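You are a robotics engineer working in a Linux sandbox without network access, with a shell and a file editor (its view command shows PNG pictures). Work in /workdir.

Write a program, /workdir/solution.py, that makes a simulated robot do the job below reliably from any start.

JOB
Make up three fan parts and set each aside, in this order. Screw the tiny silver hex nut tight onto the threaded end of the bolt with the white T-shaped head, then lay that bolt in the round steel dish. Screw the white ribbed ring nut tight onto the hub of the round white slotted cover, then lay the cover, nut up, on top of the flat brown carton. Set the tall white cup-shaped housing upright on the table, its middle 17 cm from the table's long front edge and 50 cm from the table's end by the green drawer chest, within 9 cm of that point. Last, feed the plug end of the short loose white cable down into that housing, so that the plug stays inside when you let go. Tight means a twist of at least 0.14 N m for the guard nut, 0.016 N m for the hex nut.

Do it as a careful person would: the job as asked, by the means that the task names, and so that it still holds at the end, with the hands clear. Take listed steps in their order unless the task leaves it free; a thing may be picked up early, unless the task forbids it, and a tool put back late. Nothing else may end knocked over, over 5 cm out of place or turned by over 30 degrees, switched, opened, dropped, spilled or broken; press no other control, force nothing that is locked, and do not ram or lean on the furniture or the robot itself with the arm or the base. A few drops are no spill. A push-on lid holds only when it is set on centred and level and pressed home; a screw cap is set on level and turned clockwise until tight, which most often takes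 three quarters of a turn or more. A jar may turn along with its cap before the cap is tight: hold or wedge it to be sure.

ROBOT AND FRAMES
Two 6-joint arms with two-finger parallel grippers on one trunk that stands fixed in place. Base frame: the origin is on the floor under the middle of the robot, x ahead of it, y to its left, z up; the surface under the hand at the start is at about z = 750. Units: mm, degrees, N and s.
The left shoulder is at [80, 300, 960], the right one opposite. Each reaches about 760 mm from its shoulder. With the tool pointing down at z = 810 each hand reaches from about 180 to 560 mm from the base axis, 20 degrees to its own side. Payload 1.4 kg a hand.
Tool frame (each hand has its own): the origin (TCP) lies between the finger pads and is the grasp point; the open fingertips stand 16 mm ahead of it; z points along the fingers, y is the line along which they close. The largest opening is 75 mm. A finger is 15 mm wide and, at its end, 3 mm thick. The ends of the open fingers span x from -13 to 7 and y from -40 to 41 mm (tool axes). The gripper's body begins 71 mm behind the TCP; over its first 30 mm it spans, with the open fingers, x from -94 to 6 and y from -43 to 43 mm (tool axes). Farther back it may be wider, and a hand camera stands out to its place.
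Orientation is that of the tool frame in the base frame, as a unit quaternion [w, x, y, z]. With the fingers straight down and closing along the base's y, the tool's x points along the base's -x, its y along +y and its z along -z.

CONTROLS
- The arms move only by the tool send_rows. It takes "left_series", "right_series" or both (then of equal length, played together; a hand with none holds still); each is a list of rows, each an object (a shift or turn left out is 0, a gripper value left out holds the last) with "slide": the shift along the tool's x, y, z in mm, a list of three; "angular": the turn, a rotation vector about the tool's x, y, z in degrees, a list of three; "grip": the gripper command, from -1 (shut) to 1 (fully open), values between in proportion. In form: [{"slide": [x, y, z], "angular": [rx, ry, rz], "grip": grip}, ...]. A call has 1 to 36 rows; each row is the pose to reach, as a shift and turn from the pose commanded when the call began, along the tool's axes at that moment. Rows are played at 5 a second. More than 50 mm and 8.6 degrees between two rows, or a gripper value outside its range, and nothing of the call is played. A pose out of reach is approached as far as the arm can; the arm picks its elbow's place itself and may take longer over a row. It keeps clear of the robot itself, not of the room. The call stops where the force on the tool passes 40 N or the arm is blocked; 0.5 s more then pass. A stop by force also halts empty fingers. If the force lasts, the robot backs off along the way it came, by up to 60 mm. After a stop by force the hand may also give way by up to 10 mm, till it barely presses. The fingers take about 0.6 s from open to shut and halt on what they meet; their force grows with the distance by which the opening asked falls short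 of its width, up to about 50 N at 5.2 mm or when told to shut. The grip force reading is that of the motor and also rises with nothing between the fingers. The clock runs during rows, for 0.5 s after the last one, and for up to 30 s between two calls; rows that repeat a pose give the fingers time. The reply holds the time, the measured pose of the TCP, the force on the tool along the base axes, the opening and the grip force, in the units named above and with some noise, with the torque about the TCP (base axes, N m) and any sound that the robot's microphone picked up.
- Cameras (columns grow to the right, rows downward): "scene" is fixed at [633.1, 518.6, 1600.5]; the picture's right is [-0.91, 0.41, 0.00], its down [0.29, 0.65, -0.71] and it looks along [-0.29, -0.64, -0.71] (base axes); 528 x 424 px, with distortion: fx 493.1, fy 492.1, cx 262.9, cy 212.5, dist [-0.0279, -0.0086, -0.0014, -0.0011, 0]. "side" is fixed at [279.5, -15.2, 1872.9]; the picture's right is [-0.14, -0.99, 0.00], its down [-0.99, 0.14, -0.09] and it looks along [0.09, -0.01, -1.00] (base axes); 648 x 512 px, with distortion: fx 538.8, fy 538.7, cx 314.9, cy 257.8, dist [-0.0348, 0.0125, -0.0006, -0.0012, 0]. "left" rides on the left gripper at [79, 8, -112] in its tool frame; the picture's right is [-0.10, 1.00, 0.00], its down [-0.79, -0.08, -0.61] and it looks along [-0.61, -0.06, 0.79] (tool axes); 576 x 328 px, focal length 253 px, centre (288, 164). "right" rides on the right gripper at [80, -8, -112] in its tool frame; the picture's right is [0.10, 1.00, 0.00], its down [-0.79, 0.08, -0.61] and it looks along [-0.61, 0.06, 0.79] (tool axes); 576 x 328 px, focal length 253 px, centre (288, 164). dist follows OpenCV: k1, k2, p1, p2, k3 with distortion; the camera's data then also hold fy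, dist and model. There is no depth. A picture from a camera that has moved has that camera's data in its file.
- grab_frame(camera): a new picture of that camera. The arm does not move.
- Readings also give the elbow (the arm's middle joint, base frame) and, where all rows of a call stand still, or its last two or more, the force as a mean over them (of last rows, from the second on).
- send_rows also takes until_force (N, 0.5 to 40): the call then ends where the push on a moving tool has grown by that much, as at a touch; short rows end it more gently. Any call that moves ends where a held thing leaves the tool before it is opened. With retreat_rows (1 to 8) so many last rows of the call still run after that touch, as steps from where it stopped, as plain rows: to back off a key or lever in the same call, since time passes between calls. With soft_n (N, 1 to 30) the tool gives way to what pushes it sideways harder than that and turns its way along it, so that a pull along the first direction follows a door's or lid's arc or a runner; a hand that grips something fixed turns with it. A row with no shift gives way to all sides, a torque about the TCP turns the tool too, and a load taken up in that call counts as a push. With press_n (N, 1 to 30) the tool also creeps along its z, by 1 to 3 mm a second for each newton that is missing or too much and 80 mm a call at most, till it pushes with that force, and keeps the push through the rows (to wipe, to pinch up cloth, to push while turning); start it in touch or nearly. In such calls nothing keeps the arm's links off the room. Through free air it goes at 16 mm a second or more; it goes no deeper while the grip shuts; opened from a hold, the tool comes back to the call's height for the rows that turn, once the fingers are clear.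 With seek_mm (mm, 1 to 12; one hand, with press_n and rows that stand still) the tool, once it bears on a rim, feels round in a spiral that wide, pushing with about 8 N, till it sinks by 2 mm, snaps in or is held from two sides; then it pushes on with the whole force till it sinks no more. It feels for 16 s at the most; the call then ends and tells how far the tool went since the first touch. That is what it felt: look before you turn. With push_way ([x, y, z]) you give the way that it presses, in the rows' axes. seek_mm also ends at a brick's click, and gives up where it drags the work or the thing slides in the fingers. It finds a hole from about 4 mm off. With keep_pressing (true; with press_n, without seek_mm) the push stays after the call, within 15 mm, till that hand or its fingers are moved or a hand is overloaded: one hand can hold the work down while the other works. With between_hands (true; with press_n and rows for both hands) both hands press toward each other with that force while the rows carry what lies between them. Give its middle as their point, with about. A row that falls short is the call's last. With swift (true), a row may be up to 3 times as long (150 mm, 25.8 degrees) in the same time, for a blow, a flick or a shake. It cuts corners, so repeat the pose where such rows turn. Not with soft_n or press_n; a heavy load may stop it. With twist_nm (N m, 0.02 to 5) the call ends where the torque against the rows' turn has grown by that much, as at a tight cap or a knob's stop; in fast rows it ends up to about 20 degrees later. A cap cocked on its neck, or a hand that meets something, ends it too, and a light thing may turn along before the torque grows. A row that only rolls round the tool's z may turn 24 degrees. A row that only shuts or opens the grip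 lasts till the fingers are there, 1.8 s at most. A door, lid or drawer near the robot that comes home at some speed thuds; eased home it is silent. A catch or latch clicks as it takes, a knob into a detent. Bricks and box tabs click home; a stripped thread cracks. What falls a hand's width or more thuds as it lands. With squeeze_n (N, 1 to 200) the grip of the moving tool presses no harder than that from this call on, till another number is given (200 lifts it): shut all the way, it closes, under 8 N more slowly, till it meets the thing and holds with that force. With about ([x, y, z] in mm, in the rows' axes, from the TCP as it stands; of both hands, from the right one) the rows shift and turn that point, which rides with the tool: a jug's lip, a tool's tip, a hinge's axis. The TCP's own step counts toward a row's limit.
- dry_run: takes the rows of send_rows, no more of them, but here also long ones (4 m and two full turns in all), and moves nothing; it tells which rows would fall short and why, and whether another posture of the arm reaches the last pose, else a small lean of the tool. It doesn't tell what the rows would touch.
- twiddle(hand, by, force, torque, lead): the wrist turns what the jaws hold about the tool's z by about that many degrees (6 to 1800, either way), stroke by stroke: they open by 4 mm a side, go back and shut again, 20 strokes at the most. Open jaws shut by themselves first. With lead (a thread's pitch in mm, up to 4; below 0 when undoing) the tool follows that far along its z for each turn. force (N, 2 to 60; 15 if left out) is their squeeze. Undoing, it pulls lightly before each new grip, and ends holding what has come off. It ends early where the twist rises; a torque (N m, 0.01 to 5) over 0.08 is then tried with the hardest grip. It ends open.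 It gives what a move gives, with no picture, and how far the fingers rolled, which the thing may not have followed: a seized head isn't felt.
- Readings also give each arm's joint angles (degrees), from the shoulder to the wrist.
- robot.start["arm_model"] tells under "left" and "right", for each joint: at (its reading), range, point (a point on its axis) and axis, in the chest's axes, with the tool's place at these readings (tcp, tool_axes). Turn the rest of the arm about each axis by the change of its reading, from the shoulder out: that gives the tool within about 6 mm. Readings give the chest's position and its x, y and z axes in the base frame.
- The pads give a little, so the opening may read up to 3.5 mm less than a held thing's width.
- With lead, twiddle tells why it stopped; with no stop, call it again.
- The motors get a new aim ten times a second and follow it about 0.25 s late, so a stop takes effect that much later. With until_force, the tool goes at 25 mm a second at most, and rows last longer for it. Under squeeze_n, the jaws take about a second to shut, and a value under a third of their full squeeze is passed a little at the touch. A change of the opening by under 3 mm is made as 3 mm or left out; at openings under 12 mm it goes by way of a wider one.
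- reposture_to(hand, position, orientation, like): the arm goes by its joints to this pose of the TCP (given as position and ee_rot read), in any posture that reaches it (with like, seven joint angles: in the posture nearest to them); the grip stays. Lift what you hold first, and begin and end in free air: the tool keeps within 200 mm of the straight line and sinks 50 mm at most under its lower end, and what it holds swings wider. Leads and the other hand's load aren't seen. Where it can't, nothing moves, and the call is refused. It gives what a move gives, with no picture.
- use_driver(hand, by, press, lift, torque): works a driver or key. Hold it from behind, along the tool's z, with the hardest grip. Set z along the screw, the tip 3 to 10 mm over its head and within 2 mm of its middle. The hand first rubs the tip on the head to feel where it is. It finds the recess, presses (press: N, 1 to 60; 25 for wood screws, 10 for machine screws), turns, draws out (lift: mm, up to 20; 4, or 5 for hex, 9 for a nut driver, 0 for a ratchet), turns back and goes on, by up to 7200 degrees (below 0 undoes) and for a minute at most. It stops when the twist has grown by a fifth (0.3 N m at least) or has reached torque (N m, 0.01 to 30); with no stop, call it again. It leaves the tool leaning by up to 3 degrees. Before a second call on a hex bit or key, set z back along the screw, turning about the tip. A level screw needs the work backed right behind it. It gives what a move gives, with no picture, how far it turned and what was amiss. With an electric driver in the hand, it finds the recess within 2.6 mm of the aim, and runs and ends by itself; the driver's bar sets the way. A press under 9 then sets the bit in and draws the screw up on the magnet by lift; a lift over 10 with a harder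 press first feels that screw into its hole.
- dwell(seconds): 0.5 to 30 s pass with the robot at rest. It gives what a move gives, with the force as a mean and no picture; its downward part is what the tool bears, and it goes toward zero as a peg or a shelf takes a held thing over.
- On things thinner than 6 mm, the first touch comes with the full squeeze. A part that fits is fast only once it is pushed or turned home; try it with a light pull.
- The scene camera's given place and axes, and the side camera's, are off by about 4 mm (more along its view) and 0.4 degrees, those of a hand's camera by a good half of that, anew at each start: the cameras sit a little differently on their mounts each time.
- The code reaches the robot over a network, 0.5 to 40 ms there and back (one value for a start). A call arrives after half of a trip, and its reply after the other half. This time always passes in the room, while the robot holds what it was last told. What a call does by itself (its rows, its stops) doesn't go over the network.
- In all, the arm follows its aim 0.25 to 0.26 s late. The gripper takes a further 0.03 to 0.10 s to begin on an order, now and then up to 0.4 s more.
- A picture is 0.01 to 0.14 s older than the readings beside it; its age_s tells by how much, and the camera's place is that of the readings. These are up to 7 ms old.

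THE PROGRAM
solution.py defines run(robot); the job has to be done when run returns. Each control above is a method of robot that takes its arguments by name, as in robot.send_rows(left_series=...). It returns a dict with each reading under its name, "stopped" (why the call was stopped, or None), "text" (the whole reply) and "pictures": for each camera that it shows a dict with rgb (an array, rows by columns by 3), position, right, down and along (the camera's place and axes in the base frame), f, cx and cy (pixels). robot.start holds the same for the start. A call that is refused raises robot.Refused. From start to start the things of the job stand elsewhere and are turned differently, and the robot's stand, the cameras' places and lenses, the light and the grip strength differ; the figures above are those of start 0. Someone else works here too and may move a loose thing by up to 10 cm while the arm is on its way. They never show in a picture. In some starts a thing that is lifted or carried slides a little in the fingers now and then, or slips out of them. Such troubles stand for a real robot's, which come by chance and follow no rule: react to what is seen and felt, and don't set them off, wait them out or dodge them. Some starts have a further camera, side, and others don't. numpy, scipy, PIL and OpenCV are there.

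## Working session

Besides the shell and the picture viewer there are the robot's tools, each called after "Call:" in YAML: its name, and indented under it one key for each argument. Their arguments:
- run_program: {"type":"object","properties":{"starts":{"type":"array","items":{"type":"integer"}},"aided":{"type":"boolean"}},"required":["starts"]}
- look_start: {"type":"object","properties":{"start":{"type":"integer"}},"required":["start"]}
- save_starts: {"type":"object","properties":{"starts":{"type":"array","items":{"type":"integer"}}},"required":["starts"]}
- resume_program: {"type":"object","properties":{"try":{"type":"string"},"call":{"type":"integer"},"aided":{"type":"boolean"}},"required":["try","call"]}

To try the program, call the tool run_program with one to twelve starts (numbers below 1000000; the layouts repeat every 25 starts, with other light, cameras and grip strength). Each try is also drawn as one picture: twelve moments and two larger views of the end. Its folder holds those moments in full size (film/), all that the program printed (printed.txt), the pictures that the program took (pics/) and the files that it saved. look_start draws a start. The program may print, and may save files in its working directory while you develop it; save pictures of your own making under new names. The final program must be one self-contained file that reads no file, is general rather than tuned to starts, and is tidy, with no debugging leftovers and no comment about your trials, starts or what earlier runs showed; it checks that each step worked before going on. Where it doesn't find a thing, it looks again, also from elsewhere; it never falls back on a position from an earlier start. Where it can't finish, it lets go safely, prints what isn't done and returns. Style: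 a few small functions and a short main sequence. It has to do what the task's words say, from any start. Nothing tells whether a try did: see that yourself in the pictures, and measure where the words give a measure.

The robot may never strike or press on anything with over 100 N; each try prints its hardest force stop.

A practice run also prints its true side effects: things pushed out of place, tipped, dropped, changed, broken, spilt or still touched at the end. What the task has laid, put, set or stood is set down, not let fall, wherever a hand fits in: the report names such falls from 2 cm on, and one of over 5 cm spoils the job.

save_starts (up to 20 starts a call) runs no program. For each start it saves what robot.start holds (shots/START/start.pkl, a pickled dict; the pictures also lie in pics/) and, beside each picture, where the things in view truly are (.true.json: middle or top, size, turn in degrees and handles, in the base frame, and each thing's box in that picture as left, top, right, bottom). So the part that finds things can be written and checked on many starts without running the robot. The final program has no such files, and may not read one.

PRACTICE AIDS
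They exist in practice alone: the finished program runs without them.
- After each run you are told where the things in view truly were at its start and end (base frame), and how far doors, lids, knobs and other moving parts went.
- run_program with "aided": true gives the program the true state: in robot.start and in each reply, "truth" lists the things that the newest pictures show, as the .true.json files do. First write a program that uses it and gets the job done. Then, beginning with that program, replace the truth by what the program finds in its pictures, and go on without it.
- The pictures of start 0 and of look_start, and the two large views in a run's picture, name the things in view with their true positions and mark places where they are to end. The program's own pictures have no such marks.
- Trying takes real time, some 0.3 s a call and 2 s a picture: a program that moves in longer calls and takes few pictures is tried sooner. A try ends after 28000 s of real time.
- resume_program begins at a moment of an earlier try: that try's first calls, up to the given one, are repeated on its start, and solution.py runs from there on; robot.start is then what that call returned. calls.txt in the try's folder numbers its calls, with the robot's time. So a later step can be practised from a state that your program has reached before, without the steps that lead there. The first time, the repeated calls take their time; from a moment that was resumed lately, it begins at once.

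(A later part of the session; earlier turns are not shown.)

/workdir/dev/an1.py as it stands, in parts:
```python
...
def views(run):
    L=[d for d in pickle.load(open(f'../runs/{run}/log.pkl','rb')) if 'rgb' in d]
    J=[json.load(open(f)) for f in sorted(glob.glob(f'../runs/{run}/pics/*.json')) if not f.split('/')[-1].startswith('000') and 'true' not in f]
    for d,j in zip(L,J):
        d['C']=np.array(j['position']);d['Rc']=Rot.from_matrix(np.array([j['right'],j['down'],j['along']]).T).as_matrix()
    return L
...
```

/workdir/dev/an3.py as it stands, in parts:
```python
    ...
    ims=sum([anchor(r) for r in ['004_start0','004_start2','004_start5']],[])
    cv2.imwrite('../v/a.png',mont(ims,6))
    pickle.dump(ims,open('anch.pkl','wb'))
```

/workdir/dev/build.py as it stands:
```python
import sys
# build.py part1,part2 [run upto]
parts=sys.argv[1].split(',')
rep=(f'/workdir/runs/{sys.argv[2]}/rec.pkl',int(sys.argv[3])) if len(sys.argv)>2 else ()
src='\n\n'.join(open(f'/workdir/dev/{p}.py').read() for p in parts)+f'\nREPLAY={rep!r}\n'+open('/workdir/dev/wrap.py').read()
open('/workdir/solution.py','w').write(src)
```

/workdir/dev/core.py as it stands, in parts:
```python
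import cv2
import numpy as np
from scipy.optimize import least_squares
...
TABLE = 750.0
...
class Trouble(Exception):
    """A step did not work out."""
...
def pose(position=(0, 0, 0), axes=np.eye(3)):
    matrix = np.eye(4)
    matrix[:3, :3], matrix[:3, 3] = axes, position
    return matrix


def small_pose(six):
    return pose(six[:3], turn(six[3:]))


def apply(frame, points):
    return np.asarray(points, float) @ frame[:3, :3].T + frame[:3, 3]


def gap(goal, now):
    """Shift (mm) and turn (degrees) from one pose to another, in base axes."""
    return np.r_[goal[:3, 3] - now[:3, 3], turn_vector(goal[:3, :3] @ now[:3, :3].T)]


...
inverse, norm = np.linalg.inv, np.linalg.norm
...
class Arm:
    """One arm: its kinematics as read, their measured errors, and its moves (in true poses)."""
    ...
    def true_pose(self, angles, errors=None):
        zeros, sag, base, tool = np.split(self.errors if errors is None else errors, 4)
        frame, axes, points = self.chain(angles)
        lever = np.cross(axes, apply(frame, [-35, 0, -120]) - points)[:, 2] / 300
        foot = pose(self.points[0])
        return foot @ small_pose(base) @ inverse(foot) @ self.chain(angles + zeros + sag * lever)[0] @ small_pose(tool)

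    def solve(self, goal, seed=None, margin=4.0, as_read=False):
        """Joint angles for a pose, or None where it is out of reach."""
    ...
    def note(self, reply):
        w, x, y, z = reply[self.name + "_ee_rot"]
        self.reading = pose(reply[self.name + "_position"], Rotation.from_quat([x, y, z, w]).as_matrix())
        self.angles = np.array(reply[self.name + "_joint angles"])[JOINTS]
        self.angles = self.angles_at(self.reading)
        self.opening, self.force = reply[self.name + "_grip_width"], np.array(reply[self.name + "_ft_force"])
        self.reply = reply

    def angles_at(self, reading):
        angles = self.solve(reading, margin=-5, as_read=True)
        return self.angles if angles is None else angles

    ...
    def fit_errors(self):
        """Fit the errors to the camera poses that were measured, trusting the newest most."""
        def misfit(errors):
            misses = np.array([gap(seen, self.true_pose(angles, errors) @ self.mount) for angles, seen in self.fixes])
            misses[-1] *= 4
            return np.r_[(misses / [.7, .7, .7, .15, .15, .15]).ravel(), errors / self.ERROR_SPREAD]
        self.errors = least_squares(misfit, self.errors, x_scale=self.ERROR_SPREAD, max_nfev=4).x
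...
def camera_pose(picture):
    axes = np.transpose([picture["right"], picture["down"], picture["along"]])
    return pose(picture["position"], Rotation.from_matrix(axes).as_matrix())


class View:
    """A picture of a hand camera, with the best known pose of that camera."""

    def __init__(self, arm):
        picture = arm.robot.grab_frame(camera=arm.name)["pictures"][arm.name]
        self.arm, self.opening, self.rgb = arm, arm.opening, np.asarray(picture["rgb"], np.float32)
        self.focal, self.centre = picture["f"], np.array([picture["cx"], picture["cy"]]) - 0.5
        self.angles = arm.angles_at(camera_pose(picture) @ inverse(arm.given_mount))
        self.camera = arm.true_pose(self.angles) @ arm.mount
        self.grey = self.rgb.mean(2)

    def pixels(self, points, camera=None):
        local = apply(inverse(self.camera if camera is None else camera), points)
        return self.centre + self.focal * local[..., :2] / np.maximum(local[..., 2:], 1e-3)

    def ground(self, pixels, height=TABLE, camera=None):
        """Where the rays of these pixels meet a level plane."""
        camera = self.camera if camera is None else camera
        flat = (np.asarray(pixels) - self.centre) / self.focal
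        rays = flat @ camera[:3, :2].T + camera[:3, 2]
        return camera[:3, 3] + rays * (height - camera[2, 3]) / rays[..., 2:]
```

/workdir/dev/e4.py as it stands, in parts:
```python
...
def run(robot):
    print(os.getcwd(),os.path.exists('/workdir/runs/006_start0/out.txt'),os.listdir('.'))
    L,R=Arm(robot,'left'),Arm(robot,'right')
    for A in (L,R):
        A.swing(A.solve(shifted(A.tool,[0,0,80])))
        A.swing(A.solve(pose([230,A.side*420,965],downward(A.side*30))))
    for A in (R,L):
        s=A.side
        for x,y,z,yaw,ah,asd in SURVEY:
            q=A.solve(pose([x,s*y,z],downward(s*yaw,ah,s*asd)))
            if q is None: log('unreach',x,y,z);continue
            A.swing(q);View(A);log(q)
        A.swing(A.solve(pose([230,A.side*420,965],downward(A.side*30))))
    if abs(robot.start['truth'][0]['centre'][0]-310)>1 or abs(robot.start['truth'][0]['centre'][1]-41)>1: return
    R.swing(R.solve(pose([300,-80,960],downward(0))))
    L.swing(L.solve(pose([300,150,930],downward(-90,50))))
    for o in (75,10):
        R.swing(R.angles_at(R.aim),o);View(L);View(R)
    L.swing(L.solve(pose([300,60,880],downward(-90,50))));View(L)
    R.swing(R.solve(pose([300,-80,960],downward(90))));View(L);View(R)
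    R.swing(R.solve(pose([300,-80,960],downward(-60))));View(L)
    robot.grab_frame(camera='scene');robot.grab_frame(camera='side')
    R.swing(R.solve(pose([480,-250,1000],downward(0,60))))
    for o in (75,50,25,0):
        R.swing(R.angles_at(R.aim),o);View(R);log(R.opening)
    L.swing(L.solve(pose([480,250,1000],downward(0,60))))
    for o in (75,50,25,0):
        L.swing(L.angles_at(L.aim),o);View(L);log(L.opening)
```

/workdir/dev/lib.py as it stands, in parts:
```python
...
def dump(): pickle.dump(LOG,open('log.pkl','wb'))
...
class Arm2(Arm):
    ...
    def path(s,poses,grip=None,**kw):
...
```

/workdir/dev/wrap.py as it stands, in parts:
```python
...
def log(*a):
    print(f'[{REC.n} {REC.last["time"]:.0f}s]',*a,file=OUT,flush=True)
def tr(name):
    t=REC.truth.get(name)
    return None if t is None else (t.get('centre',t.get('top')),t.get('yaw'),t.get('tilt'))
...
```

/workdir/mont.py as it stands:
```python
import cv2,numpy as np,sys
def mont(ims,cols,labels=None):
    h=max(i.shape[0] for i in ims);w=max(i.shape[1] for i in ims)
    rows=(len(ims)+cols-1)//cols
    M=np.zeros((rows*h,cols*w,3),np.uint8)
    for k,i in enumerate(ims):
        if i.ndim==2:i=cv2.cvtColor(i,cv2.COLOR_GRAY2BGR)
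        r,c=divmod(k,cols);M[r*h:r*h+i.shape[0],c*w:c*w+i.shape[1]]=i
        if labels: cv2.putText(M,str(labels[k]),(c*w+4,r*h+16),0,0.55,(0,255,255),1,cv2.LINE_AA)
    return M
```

Call:
run_program:
  starts: [0,3,6,7,19,34]
  aided: true

```text
start 0: the program ran to its end; ended at 92 s after 73 calls; force stops 0; side effects: none; picture: runs/007_start0/film.png
truly, at the start (base frame, mm): wing bolt middle [310.0, 41.0, 755.0], turned 0.0 degrees; steel screw dish top [570.0, 0.0, 751.0], turned -90.0 degrees; front cover middle [343.0, -184.0, 765.0], turned -136.0 degrees; flat carton middle [350.0, 190.0, 775.0], turned 0.0 degrees; motor cowl middle [546.0, -222.0, 831.0], turned -150.0 degrees; table's front leaf top [310.0, -30.0, 750.0], turned -90.0 degrees; cable plug middle [387.0, -392.0, 753.0], turned 80.0 degrees; white cable middle [393.0, -294.0, 752.0]; insulating tape middle [490.0, 310.0, 759.0], turned -90.0 degrees; pliers middle [301.0, 362.0, 758.0], turned 0.0 degrees; paint brush middle [560.0, 405.0, 757.0], turned 7.0 degrees; crank wheel middle [309.0, -532.0, 785.0], turned to 0.0 degrees (shut 0.0, open 360.0); hex nut middle [310.0, -70.0, 753.0], turned -90.0 degrees; guard nut middle [390.0, -50.0, 757.0], turned -90.0 degrees; fan motor middle [313.0, -573.0, 789.0], turned -90.0 degrees; swing knob middle [617.0, -489.0, 758.0], turned -113.0 degrees
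truly, at the end (base frame, mm): wing bolt middle [310.0, 41.0, 755.0], turned 0.0 degrees; steel screw dish top [570.0, 0.0, 751.0], turned -90.0 degrees; front cover middle [343.0, -184.0, 765.0], turned -136.0 degrees; flat carton middle [350.0, 190.0, 775.0], turned 0.0 degrees; motor cowl middle [546.0, -222.0, 831.0], turned -150.0 degrees; table's front leaf top [310.0, -30.0, 750.0], turned -90.0 degrees; cable plug middle [387.0, -392.0, 753.0], turned 80.0 degrees; insulating tape middle [490.0, 310.0, 759.0], turned -90.0 degrees; white cable middle [393.0, -294.0, 752.0]; paint brush middle [560.0, 405.0, 757.0], turned 7.0 degrees; fan propeller middle [714.0, 248.0, 776.0], turned -50.0 degrees; pliers middle [301.0, 362.0, 758.0], turned 0.0 degrees; guard nut middle [390.0, -50.0, 757.0], turned -90.0 degrees; hex nut middle [310.0, -70.0, 753.0], turned -90.0 degrees; steel screw dish middle [570.0, 0.0, 760.0], turned -90.0 degrees; swing knob middle [617.0, -489.0, 758.0], turned -113.0 degrees
truly, parts that move: crank wheel turns from 0 (shut) to 360 (open) degrees: 0 at the start, 0 to 0 on the way, 0 at the end; motor shaft turns from 0 (shut) to 360 (open) degrees: -0.1 at the start, -0.1 to -0.1 on the way, -0.1 at the end
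/workdir/runs/007_start0 True ['.link', 'solution.py', 'printed.txt', 'out.txt', 'pics']

start 3: the program ran to its end; ended at 57 s after 38 calls; force stops 0; side effects: none; picture: runs/007_start3/film.png
truly, at the start (base frame, mm): wing bolt middle [410.0, 141.0, 755.0], turned 0.0 degrees; steel screw dish top [670.0, 100.0, 751.0], turned -90.0 degrees; front cover middle [350.0, -72.0, 765.0], turned 107.0 degrees; flat carton middle [450.0, 290.0, 775.0], turned 0.0 degrees; motor cowl middle [646.0, -122.0, 831.0], turned -150.0 degrees; table's front leaf top [410.0, 70.0, 750.0], turned -90.0 degrees; cable plug middle [322.0, -183.0, 756.0], turned -132.0 degrees; crank wheel middle [409.0, -432.0, 785.0], turned to 0.0 degrees (shut 0.0, open 360.0); pliers middle [401.0, 462.0, 758.0], turned 0.0 degrees; fan motor middle [413.0, -473.0, 789.0], turned -90.0 degrees; white cable middle [261.0, -248.0, 720.0]; white motor lead middle [380.0, -504.0, 762.0]; yellow motor lead middle [378.0, -503.0, 758.0]; red motor lead middle [388.0, -506.0, 758.0]; blue motor lead middle [380.0, -509.0, 754.0]; insulating tape middle [590.0, 410.0, 759.0], turned -90.0 degrees
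truly, at the end (base frame, mm): wing bolt middle [410.0, 141.0, 755.0], turned 0.0 degrees; steel screw dish top [670.0, 100.0, 751.0], turned -90.0 degrees; front cover middle [350.0, -72.0, 765.0], turned 107.0 degrees; flat carton middle [450.0, 290.0, 775.0], turned 0.0 degrees; motor cowl middle [646.0, -122.0, 831.0], turned -150.0 degrees; table's front leaf top [410.0, 70.0, 750.0], turned -90.0 degrees; cable plug middle [322.0, -183.0, 756.0], turned -132.0 degrees; crank wheel middle [409.0, -432.0, 785.0], turned to 0.0 degrees (shut 0.0, open 360.0); pliers middle [401.0, 462.0, 758.0], turned 0.0 degrees; white motor lead middle [380.0, -504.0, 762.0]; yellow motor lead middle [378.0, -503.0, 758.0]; red motor lead middle [388.0, -506.0, 758.0]; blue motor lead middle [380.0, -509.0, 754.0]; fan motor middle [413.0, -473.0, 789.0], turned -90.0 degrees; white cable middle [261.0, -248.0, 720.0]; motor shaft middle [450.0, -584.0, 789.0], turned to -0.1 degrees (shut 0.0, open 360.0)
truly, parts that move: crank wheel turns from 0 (shut) to 360 (open) degrees: 0 at the start, 0 to 0 on the way, 0 at the end; motor shaft turns from 0 (shut) to 360 (open) degrees: -0.1 at the start, -0.1 to -0.1 on the way, -0.1 at the end
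/workdir/runs/007_start3 True ['.link', 'solution.py', 'printed.txt', 'out.txt', 'pics']

start 6: the program ran to its end; ended at 56 s after 38 calls; force stops 0; side effects: none; picture: runs/007_start6/film.png
truly, at the start (base frame, mm): wing bolt middle [460.0, -9.0, 755.0], turned 0.0 degrees; steel screw dish top [705.0, -108.0, 751.0], turned -91.0 degrees; front cover middle [485.0, -273.0, 765.0], turned -7.0 degrees; flat carton middle [500.0, 140.0, 775.0], turned 0.0 degrees; motor cowl middle [696.0, -272.0, 831.0], turned -150.0 degrees; table's front leaf top [460.0, -80.0, 750.0], turned -90.0 degrees; cable plug middle [407.0, -502.0, 753.0], turned 147.0 degrees; pliers middle [451.0, 312.0, 758.0], turned 0.0 degrees; white cable middle [320.0, -459.0, 743.0]; hex nut middle [460.0, -120.0, 753.0], turned -90.0 degrees; guard nut middle [540.0, -100.0, 757.0], turned -90.0 degrees; insulating tape middle [640.0, 260.0, 759.0], turned -90.0 degrees; crank wheel middle [459.0, -582.0, 785.0], turned to 0.0 degrees (shut 0.0, open 360.0); paint brush middle [710.0, 355.0, 757.0], turned 7.0 degrees; fan motor middle [463.0, -623.0, 789.0], turned -90.0 degrees; yellow motor lead middle [428.0, -653.0, 758.0]
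truly, at the end (base frame, mm): wing bolt middle [460.0, -9.0, 755.0], turned 0.0 degrees; steel screw dish top [705.0, -108.0, 751.0], turned -91.0 degrees; front cover middle [485.0, -273.0, 765.0], turned -7.0 degrees; flat carton middle [500.0, 140.0, 775.0], turned 0.0 degrees; motor cowl middle [696.0, -272.0, 831.0], turned -150.0 degrees; table's front leaf top [460.0, -80.0, 750.0], turned -90.0 degrees; cable plug middle [407.0, -502.0, 753.0], turned 147.0 degrees; white cable middle [320.0, -459.0, 743.0]; pliers middle [451.0, 312.0, 758.0], turned 0.0 degrees; crank wheel middle [459.0, -582.0, 785.0], turned to 0.0 degrees (shut 0.0, open 360.0); white motor lead middle [430.0, -654.0, 762.0]; yellow motor lead middle [428.0, -653.0, 758.0]; red motor lead middle [438.0, -656.0, 758.0]; blue motor lead middle [430.0, -659.0, 754.0]; fan motor middle [463.0, -623.0, 789.0], turned -90.0 degrees; hex nut middle [460.0, -120.0, 753.0], turned -90.0 degrees
truly, parts that move: crank wheel turns from 0 (shut) to 360 (open) degrees: 0 at the start, 0 to 0 on the way, 0 at the end
/workdir/runs/007_start6 True ['.link', 'solution.py', 'printed.txt', 'out.txt', 'pics']

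start 7: the program ran to its end; ended at 56 s after 38 calls; force stops 0; side effects: none; picture: runs/007_start7/film.png
truly, at the start (base frame, mm): wing bolt middle [310.0, -9.0, 755.0], turned 0.0 degrees; steel screw dish top [570.0, -50.0, 751.0], turned -90.0 degrees; front cover middle [327.0, -238.0, 765.0], turned -132.0 degrees; flat carton middle [350.0, 140.0, 775.0], turned 0.0 degrees; motor cowl middle [546.0, -272.0, 831.0], turned -150.0 degrees; table's front leaf top [310.0, -80.0, 750.0], turned -90.0 degrees; cable plug middle [216.0, -423.0, 753.0], turned -85.0 degrees; insulating tape middle [490.0, 260.0, 759.0], turned -90.0 degrees; pliers middle [301.0, 312.0, 758.0], turned 0.0 degrees; paint brush middle [560.0, 355.0, 757.0], turned 7.0 degrees; guard nut middle [390.0, -100.0, 757.0], turned -90.0 degrees; hex nut middle [310.0, -120.0, 753.0], turned -90.0 degrees; plate screw middle [559.0, -499.0, 752.0], turned 171.0 degrees; white cable middle [235.0, -519.0, 752.0]; crank wheel middle [309.0, -582.0, 785.0], turned to 0.0 degrees (shut 0.0, open 360.0); steel screw dish middle [570.0, -50.0, 760.0], turned -90.0 degrees
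truly, at the end (base frame, mm): wing bolt middle [310.0, -9.0, 755.0], turned 0.0 degrees; steel screw dish top [570.0, -50.0, 751.0], turned -90.0 degrees; front cover middle [327.0, -238.0, 765.0], turned -132.0 degrees; flat carton middle [350.0, 140.0, 775.0], turned 0.0 degrees; motor cowl middle [479.0, -294.0, 831.0], turned -150.0 degrees; table's front leaf top [310.0, -80.0, 750.0], turned -90.0 degrees; cable plug middle [216.0, -423.0, 753.0], turned -85.0 degrees; white cable middle [235.0, -519.0, 752.0]; pliers middle [301.0, 312.0, 758.0], turned 0.0 degrees; crank wheel middle [309.0, -582.0, 785.0], turned to 0.0 degrees (shut 0.0, open 360.0); fan motor middle [313.0, -623.0, 789.0], turned -90.0 degrees; white motor lead middle [280.0, -654.0, 762.0]; yellow motor lead middle [278.0, -653.0, 758.0]; red motor lead middle [288.0, -656.0, 758.0]; blue motor lead middle [280.0, -659.0, 754.0]; insulating tape middle [490.0, 260.0, 759.0], turned -90.0 degrees
truly, parts that move: crank wheel turns from 0 (shut) to 360 (open) degrees: 0 at the start, 0 to 0 on the way, 0 at the end
/workdir/runs/007_start7 True ['.link', 'solution.py', 'printed.txt', 'out.txt', 'pics']

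start 19: the program ran to its end; ended at 57 s after 38 calls; force stops 0; side effects: none; picture: runs/007_start19/film.png
truly, at the start (base frame, mm): wing bolt middle [360.0, 91.0, 755.0], turned 0.0 degrees; steel screw dish top [620.0, 50.0, 751.0], turned -90.0 degrees; front cover middle [408.0, -130.0, 765.0], turned 92.0 degrees; flat carton middle [400.0, 240.0, 775.0], turned 0.0 degrees; motor cowl middle [596.0, -172.0, 831.0], turned -150.0 degrees; table's front leaf top [360.0, 20.0, 750.0], turned -90.0 degrees; cable plug middle [468.0, -284.0, 753.0], turned -118.0 degrees; white cable middle [432.0, -376.0, 752.0]; pliers middle [351.0, 412.0, 758.0], turned 0.0 degrees; insulating tape middle [540.0, 360.0, 759.0], turned -90.0 degrees; crank wheel middle [359.0, -482.0, 785.0], turned to 0.0 degrees (shut 0.0, open 360.0); fan motor middle [363.0, -523.0, 789.0], turned -90.0 degrees; paint brush middle [610.0, 455.0, 757.0], turned 7.0 degrees; hex nut middle [360.0, -20.0, 753.0], turned -90.0 degrees; swing knob middle [667.0, -439.0, 758.0], turned -113.0 degrees; guard nut middle [440.0, 0.0, 757.0], turned -90.0 degrees
truly, at the end (base frame, mm): wing bolt middle [360.0, 91.0, 755.0], turned 0.0 degrees; steel screw dish top [620.0, 50.0, 751.0], turned -90.0 degrees; front cover middle [408.0, -130.0, 765.0], turned 92.0 degrees; flat carton middle [400.0, 240.0, 775.0], turned 0.0 degrees; motor cowl middle [596.0, -172.0, 831.0], turned -150.0 degrees; table's front leaf top [360.0, 20.0, 750.0], turned -90.0 degrees; cable plug middle [468.0, -284.0, 753.0], turned -118.0 degrees; crank wheel middle [359.0, -482.0, 785.0], turned to 0.0 degrees (shut 0.0, open 360.0); pliers middle [351.0, 412.0, 758.0], turned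 0.0 degrees; white motor lead middle [330.0, -554.0, 762.0]; yellow motor lead middle [328.0, -553.0, 758.0]; red motor lead middle [338.0, -556.0, 758.0]; fan motor middle [363.0, -523.0, 789.0], turned -90.0 degrees; blue motor lead middle [330.0, -559.0, 754.0]; white cable middle [432.0, -376.0, 752.0]; motor shaft middle [400.0, -634.0, 789.0], turned to -0.1 degrees (shut 0.0, open 360.0)
truly, parts that move: crank wheel turns from 0 (shut) to 360 (open) degrees: 0 at the start, 0 to 0 on the way, 0 at the end; motor shaft turns from 0 (shut) to 360 (open) degrees: -0.1 at the start, -0.1 to -0.1 on the way, -0.1 at the end
/workdir/runs/007_start19 True ['.link', 'solution.py', 'printed.txt', 'out.txt', 'pics']

start 34: the program ran to its end; ended at 57 s after 38 calls; force stops 0; side effects: none; picture: runs/007_start34/film.png
truly, at the start (base frame, mm): wing bolt middle [360.0, 91.0, 755.0], turned 0.0 degrees; steel screw dish top [620.0, 50.0, 751.0], turned -90.0 degrees; front cover middle [410.0, -181.0, 765.0], turned -1.0 degrees; flat carton middle [400.0, 240.0, 775.0], turned 0.0 degrees; motor cowl middle [596.0, -172.0, 831.0], turned -150.0 degrees; table's front leaf top [360.0, 20.0, 750.0], turned -90.0 degrees; cable plug middle [248.0, -369.0, 753.0], turned 72.0 degrees; pliers middle [351.0, 412.0, 758.0], turned 0.0 degrees; white cable middle [268.0, -273.0, 752.0]; insulating tape middle [540.0, 360.0, 759.0], turned -90.0 degrees; crank wheel middle [359.0, -482.0, 785.0], turned to 0.0 degrees (shut 0.0, open 360.0); fan motor middle [363.0, -523.0, 789.0], turned -90.0 degrees; white motor lead middle [330.0, -554.0, 762.0]; yellow motor lead middle [328.0, -553.0, 758.0]; blue motor lead middle [330.0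, -559.0, 754.0]; paint brush middle [610.0, 455.0, 757.0], turned 7.0 degrees
truly, at the end (base frame, mm): wing bolt middle [360.0, 91.0, 755.0], turned 0.0 degrees; steel screw dish top [620.0, 50.0, 751.0], turned -90.0 degrees; front cover middle [410.0, -181.0, 765.0], turned -1.0 degrees; flat carton middle [400.0, 240.0, 775.0], turned 0.0 degrees; motor cowl middle [596.0, -172.0, 831.0], turned -150.0 degrees; table's front leaf top [360.0, 20.0, 750.0], turned -90.0 degrees; cable plug middle [248.0, -369.0, 753.0], turned 72.0 degrees; crank wheel middle [359.0, -482.0, 785.0], turned to 0.0 degrees (shut 0.0, open 360.0); pliers middle [351.0, 412.0, 758.0], turned 0.0 degrees; white cable middle [268.0, -273.0, 752.0]; white motor lead middle [330.0, -554.0, 762.0]; yellow motor lead middle [328.0, -553.0, 758.0]; fan motor middle [363.0, -523.0, 789.0], turned -90.0 degrees; blue motor lead middle [330.0, -559.0, 754.0]; motor shaft middle [400.0, -634.0, 789.0], turned to -0.1 degrees (shut 0.0, open 360.0); insulating tape middle [540.0, 360.0, 759.0], turned -90.0 degrees
truly, parts that move: crank wheel turns from 0 (shut) to 360 (open) degrees: 0 at the start, 0 to 0 on the way, 0 at the end; motor shaft turns from 0 (shut) to 360 (open) degrees: -0.1 at the start, -0.1 to -0.1 on the way, -0.1 at the end
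/workdir/runs/007_start34 True ['.link', 'solution.py', 'printed.txt', 'out.txt', 'pics']
```

```bash
cd /workdir; ls runs/007_start0/pics | grep png | tail -22 | tr '\n' ' '; tail -8 runs/007_start0/out.txt
```

```text
038_left.png 041_left.png 043_left.png 046_left.png 053_left.png 054_right.png 056_left.png 057_right.png 059_left.png 062_left.png 063_right.png 065_left.png 066_scene.png 067_side.png 070_right.png 073_right.png 075_right.png 077_right.png 081_left.png 083_left.png 085_left.png 088_left.png [58 80s] 74.8
[60 81s] 49.6
[62 82s] 24.8
[64 84s] 0.0
[67 88s] 75.2
[69 90s] 50.0
[71 91s] 24.8
[73 92s] 0.0
```

```bash
cd /workdir && python3 -c "
from mont import *
g=lambda k:np.uint8(255*(cv2.imread(f'runs/007_start0/pics/{k}.png')/255.)**0.6)
ks=['053_left','056_left','059_left','062_left','065_left','066_scene','070_right','075_right','081_left']
cv2.imwrite('v/a.png',mont([g(k)[:328] for k in ks],3,ks))"
```

```text
(no output)
```

View /workdir/v/a.png

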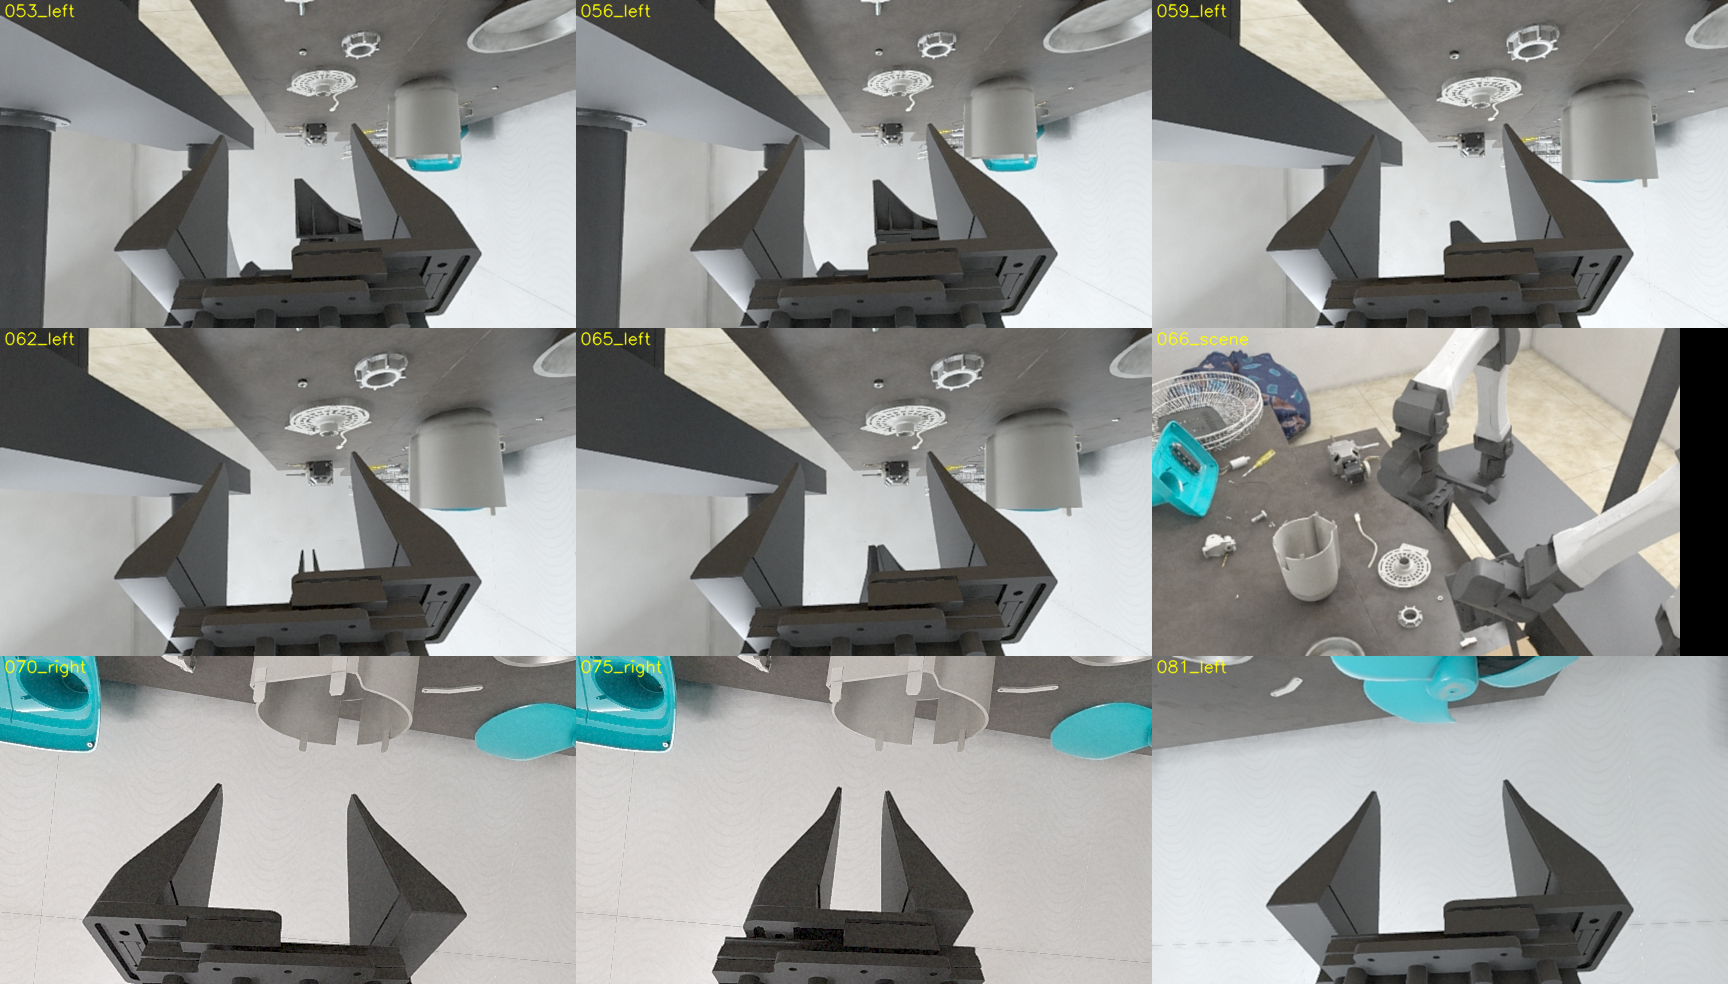

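```bash
cd /workdir && python3 -c "
from mont import *
g=lambda k,x,y,w=50,s=8:cv2.resize(np.uint8(255*(cv2.imread(f'runs/007_start0/pics/{k}.png')[y:y+w,x:x+w]/255.)**0.6),None,fx=s,fy=s,interpolation=cv2.INTER_CUBIC)
cv2.imwrite('v/a.png',mont([g('056_left',285,170,80,5),g('062_left',285,205),g('070_right',195,115),g('070_right',330,125),g('075_right',240,120),g('075_right',290,120),g('081_left',200,120),g('081_left',330,112)],4))"
```

```text
(no output)
```

View /workdir/v/a.png

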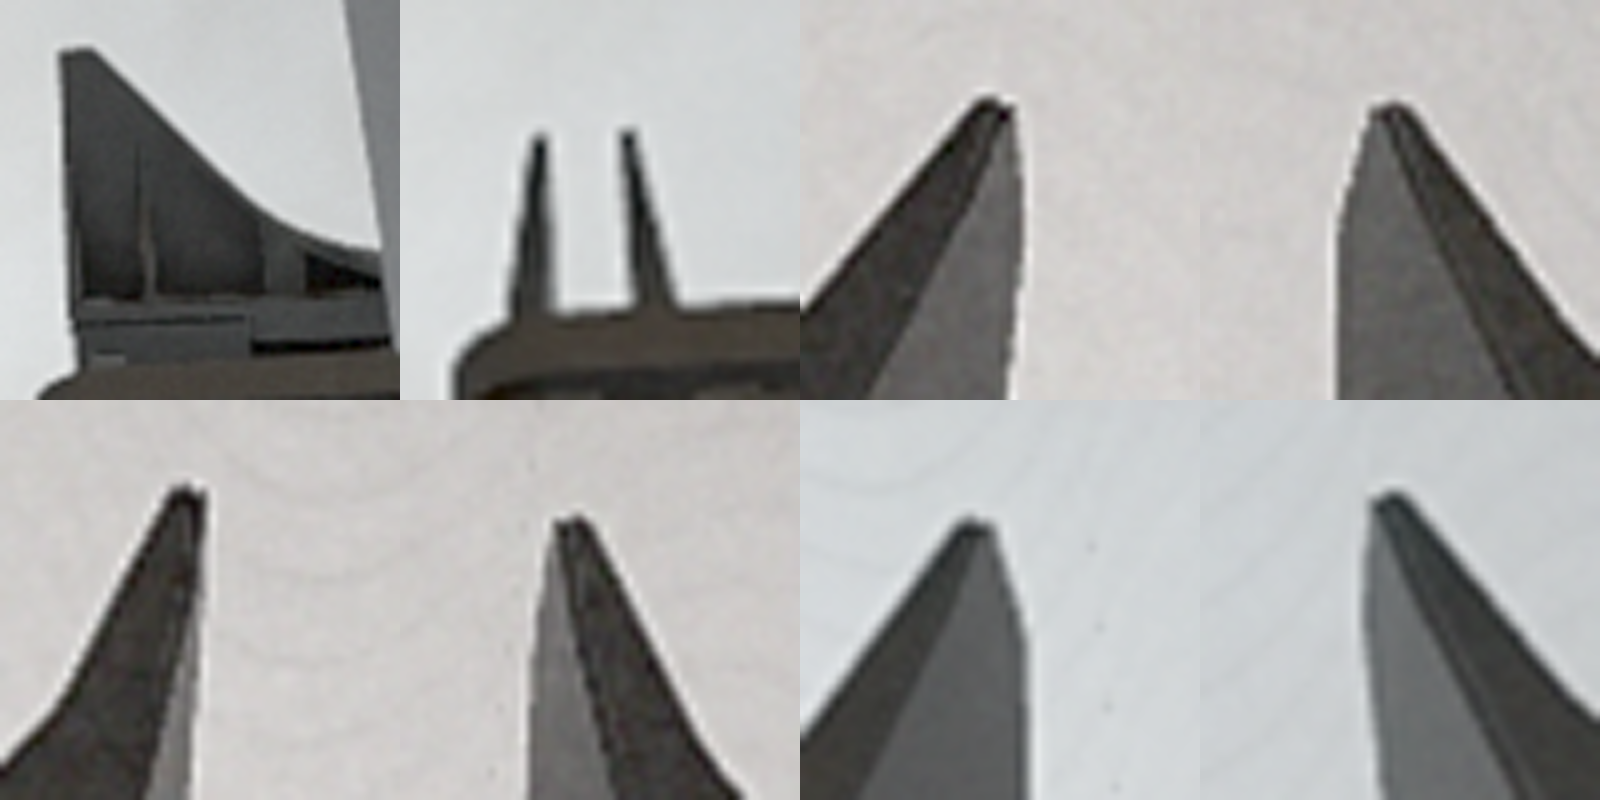

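```bash
cd /workdir/dev
python3 - <<'E'
s=open('core.py').read()
s=s[:s.index('class View:')]+'''class View:
    """A picture of a hand camera, with the best known pose of that camera."""

    # corners of a finger in tool axes, y counted from its gripping face
    FINGER = np.array([[7, 0, 16], [7, 3, 16], [-3, 0, 16], [7, 21, -45], [7, 25, -62], [7, 0, -62], [-50, 0, -35.0]])

    def __init__(self, arm):
        picture = arm.robot.grab_frame(camera=arm.name)["pictures"][arm.name]
        self.arm, self.rgb = arm, np.asarray(picture["rgb"], np.uint8)
        self.focal, self.centre = picture["f"], np.array([picture["cx"], picture["cy"]]) - 0.5
        self.angles = arm.angles_at(camera_pose(picture) @ inverse(arm.given_mount))
        self.camera = arm.true_pose(self.angles) @ arm.mount
        self.grey = self.rgb.mean(2, dtype=np.float32)
        self.clear = np.ones(self.grey.shape, np.uint8)
        self.clear[240:] = 0
        for side in (1, -1):
            corners = self.pixels((self.FINGER + [0, arm.opening / 2, 0]) * [1, side, 1], arm.mount)
            outline = cv2.convexHull(np.int32(corners.round()))
            cv2.fillConvexPoly(self.clear, outline, 0)
            cv2.polylines(self.clear, [outline], True, 0, 5)

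    def pixels(self, points, camera=None):
        local = apply(inverse(self.camera if camera is None else camera), points)
        return self.centre + self.focal * local[..., :2] / np.maximum(local[..., 2:], 1e-3)

    def rays(self, pixels):
        """Directions of pixels in the camera's axes."""
        flat = (np.asarray(pixels) - self.centre) / self.focal
        return np.concatenate([flat, np.ones_like(flat[..., :1])], -1)

    def ground(self, pixels, height=TABLE):
        return meet_level(self.camera, self.rays(pixels), height)

    def sample(self, points, image=None):
        """What the picture shows at a grid of points, and which of them it shows well."""
        places = np.float32(np.clip(self.pixels(points), -99, 9999))
        values = cv2.remap(self.grey if image is None else image, places, None, cv2.INTER_LINEAR)
        offsets = self.camera[:3, 3] - points
        steep = offsets[..., 2] > 0.5 * norm(offsets, axis=-1)
        return values, (cv2.remap(self.clear, places, None, cv2.INTER_NEAREST) > 0) & steep


def meet_level(cameras, rays, height=TABLE):
    """Where rays (in camera axes) meet a level plane."""
    rays = np.einsum("...ij,...j->...i", cameras[..., :3, :3], rays)
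    return cameras[..., :3, 3] + rays * (height - cameras[..., 2:3, 3]) / rays[..., 2:]


def level_grid(centre, half, step, height=TABLE):
    """Points of a level raster: columns run along x, rows along y."""
    xs, ys = (np.arange(-h, h + step / 2, step) + c for c, h in zip(centre, np.broadcast_to(half, 2)))
    return np.dstack([*np.meshgrid(xs, ys), np.full((len(ys), len(xs)), height)])


def on_grid(grid, cells):
    """The points at (column, row) cells of a raster."""
    cells = np.asarray(cells, float)
    return grid[0, 0] + cells[..., :1] * (grid[0, 1] - grid[0, 0]) + cells[..., 1:] * (grid[1, 0] - grid[0, 0])


def peak(scores):
    """The best score, and its (column, row) to a fraction of a cell."""
    _, best, _, (x, y) = cv2.minMaxLoc(scores)
    if not (0 < x < scores.shape[1] - 1 and 0 < y < scores.shape[0] - 1):
        return best, np.array([x, y], float)
    before, after = scores[[y, y - 1], [x - 1, x]], scores[[y, y + 1], [x + 1, x]]
    return best, [x, y] + (after - before) / (2 * (2 * best - before - after) + 1e-9)


# ---------------------------------------------------------------- calibration on the table's grain

GRAIN_GRID = level_grid((500, -50), (340, 500), 1.25)


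def grain(view):
    """The fine mottling of the bare table seen from above, and where it is seen."""
    shade, seen = view.sample(GRAIN_GRID, np.log(view.grey + 10))
    if seen.sum() < 500:
        return np.zeros_like(shade), np.zeros_like(seen)
    bright = seen & (shade > np.percentile(shade[seen], 35) + 0.5)
    seen &= cv2.dilate(np.uint8(bright), np.ones((9, 9))) == 0
    weight = np.float32(seen)
    fine, coarse = (cv2.GaussianBlur(shade * weight, (0, 0), s) / (cv2.GaussianBlur(weight, (0, 0), s) + 1e-4) for s in (1.1, 5))
    return np.clip(fine - coarse, -0.06, 0.06) * weight, seen


def match_grain(first, second, search, half=18, spacing=26):
    """Points of the table that show the same grain in two top views."""
    cover = [cv2.blur(np.float32(seen), (2 * half + 1,) * 2) for _, seen in (first, second)]
    pairs = []
    for y, x in np.argwhere(((cover[0] > 0.8) & (cover[1] > 0.6))[::spacing, ::spacing]) * spacing:
        if min(x, y) < half or y + half >= len(cover[0]) or x + half >= len(cover[0].T):
            continue
        left, top = max(0, x - half - search), max(0, y - half - search)
        area = second[0][top:y + half + search + 1, left:x + half + search + 1]
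        patch = first[0][y - half:y + half + 1, x - half:x + half + 1]
        score, cell = peak(cv2.matchTemplate(area, patch, cv2.TM_CCOEFF_NORMED))
        if score > 0.45:
            pairs.append([(x, y), cell + (left + half, top + half)])
    pairs = np.float32(pairs).reshape(-1, 2, 2)
    agree = np.zeros(len(pairs), bool)
    if len(pairs) >= 6:
        fit, votes = cv2.estimateAffine2D(pairs[:, 0].copy(), pairs[:, 1].copy(), ransacReprojThreshold=1 + search / 20)
        if fit is not None and votes.sum() >= 6 and abs(fit[:, :2] - np.eye(2)).max() < 0.3:
            agree = votes.ravel() > 0
    return on_grid(GRAIN_GRID, pairs[agree, 0]), on_grid(GRAIN_GRID, pairs[agree, 1])


def robust_fit(misfit, start, data, scale, rounds=8):
    """Least squares in which the first `data` misfits count less the farther they are beyond `scale`."""
    values = np.array(start, float)
    for count in range(rounds):
        misses = misfit(values)
        if count % 4 == 0:
            rates = np.transpose([misfit(values + step) - misses for step in np.eye(len(values)) * 1e-3]) / 1e-3
        weights = np.ones(len(misses))
        weights[:data] = 1 / (1 + (misses[:data] / max(scale, 3 * np.median(abs(misses[:data])))) ** 2)
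        values -= np.linalg.solve(rates.T * weights @ rates, rates.T @ (weights * misses))
    return values


SLACK = np.array([0.7, 0.7, 0.7, 0.15, 0.15, 0.15])


def calibrate(arms, views):
    """Find the arms' errors that make all views agree on the table's grain. Returns a map of that grain."""
    def cameras(values):
        errors = dict(zip(arms, values[:48].reshape(2, -1) * Arm.ERROR_SPREAD))
        return np.array([view.arm.true_pose(view.angles, errors[view.arm]) @ view.arm.mount @ small_pose(slack * SLACK)
                         for view, slack in zip(views, values[48:].reshape(-1, 6))])

    def misfit(values):
        points = meet_level(cameras(values)[owners], rays)
        return np.r_[(points[0] - points[1])[:, :2].ravel() / 0.5, values]

    values = np.zeros(48 + 6 * len(views))
    for search in (45, 10, 4):
        grains, owners, rays = [grain(view) for view in views], [], []
        for pair in combinations(range(len(views)), 2):
            points = match_grain(grains[pair[0]], grains[pair[1]], search, spacing=36)
            owners += [pair] * len(points[0])
            rays += zip(*(views[k].rays(views[k].pixels(p)) for k, p in zip(pair, points)))
        if len(owners) < 100:
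            raise Trouble("the table shows too little grain to calibrate on")
        owners, rays = np.transpose(owners), np.swapaxes(rays, 0, 1)
        values = robust_fit(misfit, values, 2 * owners.shape[1], 1.0)
        for view, camera in zip(views, cameras(values)):
            view.camera = camera
    for arm, errors in zip(arms, values[:48].reshape(2, -1)):
        arm.errors = errors * Arm.ERROR_SPREAD
        arm.fixes = [(view.angles, view.camera) for view in views if view.arm is arm]
    shades, seen = np.swapaxes([grain(view) for view in views], 0, 1)
    return np.float32(shades.sum(0) / np.maximum(seen.sum(0), 1)), seen.any(0)


def locate(view, table_grain):
    """Correct a view's camera pose, and the errors of its arm, by the grain of the table."""
    for search in (8, 3):
        seen, known = match_grain(grain(view), table_grain, search, half=14, spacing=14)
        if len(seen) < 12:
            return False
        rays, start = view.rays(view.pixels(seen)), view.camera
        def misfit(six):
            return np.r_[(meet_level(start @ small_pose(six), rays) - known)[:, :2].ravel() / 0.4, six / SLACK / 3]
        view.camera = start @ small_pose(robust_fit(misfit, np.zeros(6), 2 * len(seen), 1.0))
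    view.arm.fixes.append((view.angles, view.camera))
    view.arm.fit_errors()
    return True
'''
s=s.replace("import cv2\n","from itertools import combinations\n\nimport cv2\n",1)
s=s.replace("(misses / [.7, .7, .7, .15, .15, .15])","(misses / SLACK)")
open('core.py','w').write(s)
E
cat > off.py <<'E'
"offline helpers"
import pickle,types,sys,time,os
sys.path.append('/workdir');from mont import mont
def load(parts):
    g={}
    exec('\n'.join(open(f'/workdir/dev/{p}.py').read() for p in parts.split(',')),g);g['np'].set_printoptions(precision=2,suppress=True,linewidth=170);return g
def replay_views(g,run,upto=None):
    start,calls=pickle.load(open(f'/workdir/runs/{run}/rec.pkl','rb'))
    r=types.SimpleNamespace(start=start);A={n:g['Arm'](r,n) for n in('left','right')};V=[];T={}
    for t in start.get('truth',[]):T[t['name']]=t
    for i,(name,kw,d) in enumerate(calls[:upto]):
        for t in d.get('truth',[]):T[t['name']]=t
        if 'time' in d:
            for a in A.values():a.note(d)
        if name=='grab_frame' and kw['camera'] in A:
            r.grab_frame=lambda camera:d;v=g['View'](A[kw['camera']]);v.truth=dict(T);v.call=i;v.opening=v.arm.opening;V.append(v)
    return A,V
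E
cat > t1.py <<'E'
from off import *
g=load('core');globals().update(g)
A,V=replay_views(g,'007_start0')
def tip(v,side,th=1.2):
    e=v.pixels([6.5,side*(v.opening/2+th),16],v.arm.mount)
    w=cv2.resize(cv2.getRectSubPix(v.grey,(24,24),tuple(e)),None,fx=8,fy=8,interpolation=cv2.INTER_CUBIC)
    lo,hi=np.percentile(w,[3,90]);ys,xs=np.nonzero(w<(lo+hi)/2);k=ys<ys.min()+12
    return e+(np.array([xs[k].mean(),ys.min()])+.5)/8-12
for vs in(V[-8:-5],V[-4:-1]):
    obs=np.array([[tip(v,s) for s in(1,-1)] for v in vs])
    def f(x):return np.ravel([[v.pixels([6.5,s*(v.opening/2+x[3]),16],pose(x[:3])@v.arm.mount) for s in(1,-1)] for v in vs])-obs.ravel()
    r=least_squares(f,[0,0,0,1.]);print(r.x,r.fun,vs[0].arm.mount[:3,3])
ims=[]
for run in ['007_start0','007_start3','007_start6','007_start7','007_start19','007_start34']:
    A,V=replay_views(g,run,38);t=time.time()
    G=calibrate(list(A.values()),V)
    print(run,round(time.time()-t,1))
    for a in A.values():
        print('  ',a.errors[[1,2,3,4,5,7,8,9,10,12,13,14,15,16,18,19,20]],np.std([gap(c,a.true_pose(q)@a.mount) for q,c in a.fixes],0))
    pickle.dump(({n:(a.errors,a.fixes) for n,a in A.items()},[v.camera for v in V],G),open(f'cal_{run}.pkl','wb'))
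    gr=level_grid((500,-50),(380,600),2,752)
    S=[v.sample(gr,np.float32(v.rgb)) for v in V]
    st=np.array([np.where(m[...,None],s,np.nan) for s,m in S])
    ims.append(np.uint8(255*(np.nan_to_num(np.nanmedian(st,0))/255)**.7)[...,::-1].transpose(1,0,2)[::-1,::-1])
cv2.imwrite('../v/a.png',mont(ims,3))
E
python3 t1.py 2>&1 | grep -v Warn
```

```text
  ims.append(np.uint8(255*(np.nan_to_num(np.nanmedian(st,0))/255)**.7)[...,::-1].transpose(1,0,2)[::-1,::-1])
[ 2.07 -0.06  2.99  1.62] [ 0.06  0.48 -0.01 -0.43 -0.16  0.37  0.2  -0.44  0.    0.26 -0.1  -0.21] [  78.85   -6.84 -112.56]
[ 2.87  0.52 -3.09  1.87] [-0.09 -0.01 -0.06  0.05  0.05  0.05 -0.01 -0.01  0.05 -0.01  0.07 -0.07] [  78.81    7.55 -111.85]
007_start0 7.4
   [-0.74  0.98  3.28 -1.06 -0.74 -0.39 -0.52 -1.96 -0.63 -3.54 -2.09 -7.86  0.09 -0.53 -0.78  0.74 -5.71] [0.23 0.61 0.19 0.06 0.06 0.13]
   [-0.71  2.56  3.09  0.51 -1.62 -0.27 -0.82 -1.27 -0.47  3.54  2.09 -6.96 -0.37 -0.91 -0.61  0.05 -4.29] [0.33 0.41 0.38 0.1  0.04 0.12]
007_start3 7.6
   [-0.65  0.84  0.82 -4.52  1.43 -0.39 -0.17 -1.14 -0.3  -0.77  0.87 -5.35  0.39 -0.48  1.32 -0.23 -1.91] [0.27 0.5  0.22 0.05 0.05 0.1 ]
   [-0.57  1.38  2.64  1.19  1.02 -0.21 -0.66 -1.88 -0.67  0.77 -0.87 -5.64 -0.05 -0.41  0.83  0.46 -5.35] [0.26 0.69 0.34 0.06 0.03 0.14]
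007_start6 7.6
   [-0.79  0.56 -1.6  -0.64  1.49 -0.43 -0.47 -0.62 -1.14 -3.21 -3.08 -6.03  0.11 -0.52 -0.78 -0.15 -5.86] [0.36 0.39 0.33 0.07 0.06 0.11]
   [-1.35  0.94  0.42  0.56  3.12 -0.41 -0.42 -1.5  -0.77  3.21  3.08 -6.63 -0.1  -0.11 -0.07 -1.25 -3.62] [0.19 0.51 0.2  0.05 0.04 0.13]
007_start7 7.5
   [-0.38  1.26  2.79 -1.03  0.86 -0.3  -0.53 -1.94 -0.7   7.02 -2.13 -3.91 -0.24 -0.4   1.9   0.85 -4.39] [0.38 0.35 0.37 0.11 0.06 0.14]
   [-0.41  0.98  0.03  2.21  1.26 -0.26 -0.51 -1.08 -0.76 -7.02  2.13 -5.65 -0.18 -0.65 -4.28  1.46 -0.62] [0.44 0.52 0.43 0.09 0.05 0.15]
007_start19 8.0
   [-0.55  0.72 -5.68  0.56  1.5  -0.35 -0.03 -0.88 -1.16  0.8  -1.89 -5.34  0.41 -0.68 -1.1   2.83 -2.05] [0.23 0.29 0.4  0.09 0.07 0.11]
   [-1.27  0.47 -4.84  1.94  3.53 -0.41 -0.08 -0.74 -0.78 -0.8   1.89 -9.51  0.03 -0.26 -1.85 -1.07 -3.01] [0.44 0.43 0.44 0.05 0.08 0.12]
007_start34 7.6
   [ -0.32   0.8   -5.13   0.58  -2.25  -0.46   0.29  -1.38  -0.96 -14.18  -5.42  -7.84   0.61  -0.85  -1.63  -1.48  -1.62] [0.29 0.28 0.58 0.1  0.06 0.13]
   [-0.39  1.43  0.87 -0.32  0.92 -0.29 -0.59 -1.36 -0.52 14.18  5.42 -8.75 -0.36 -1.09 -1.46 -2.04 -4.6 ] [0.47 0.46 0.27 0.09 0.06 0.15]
```

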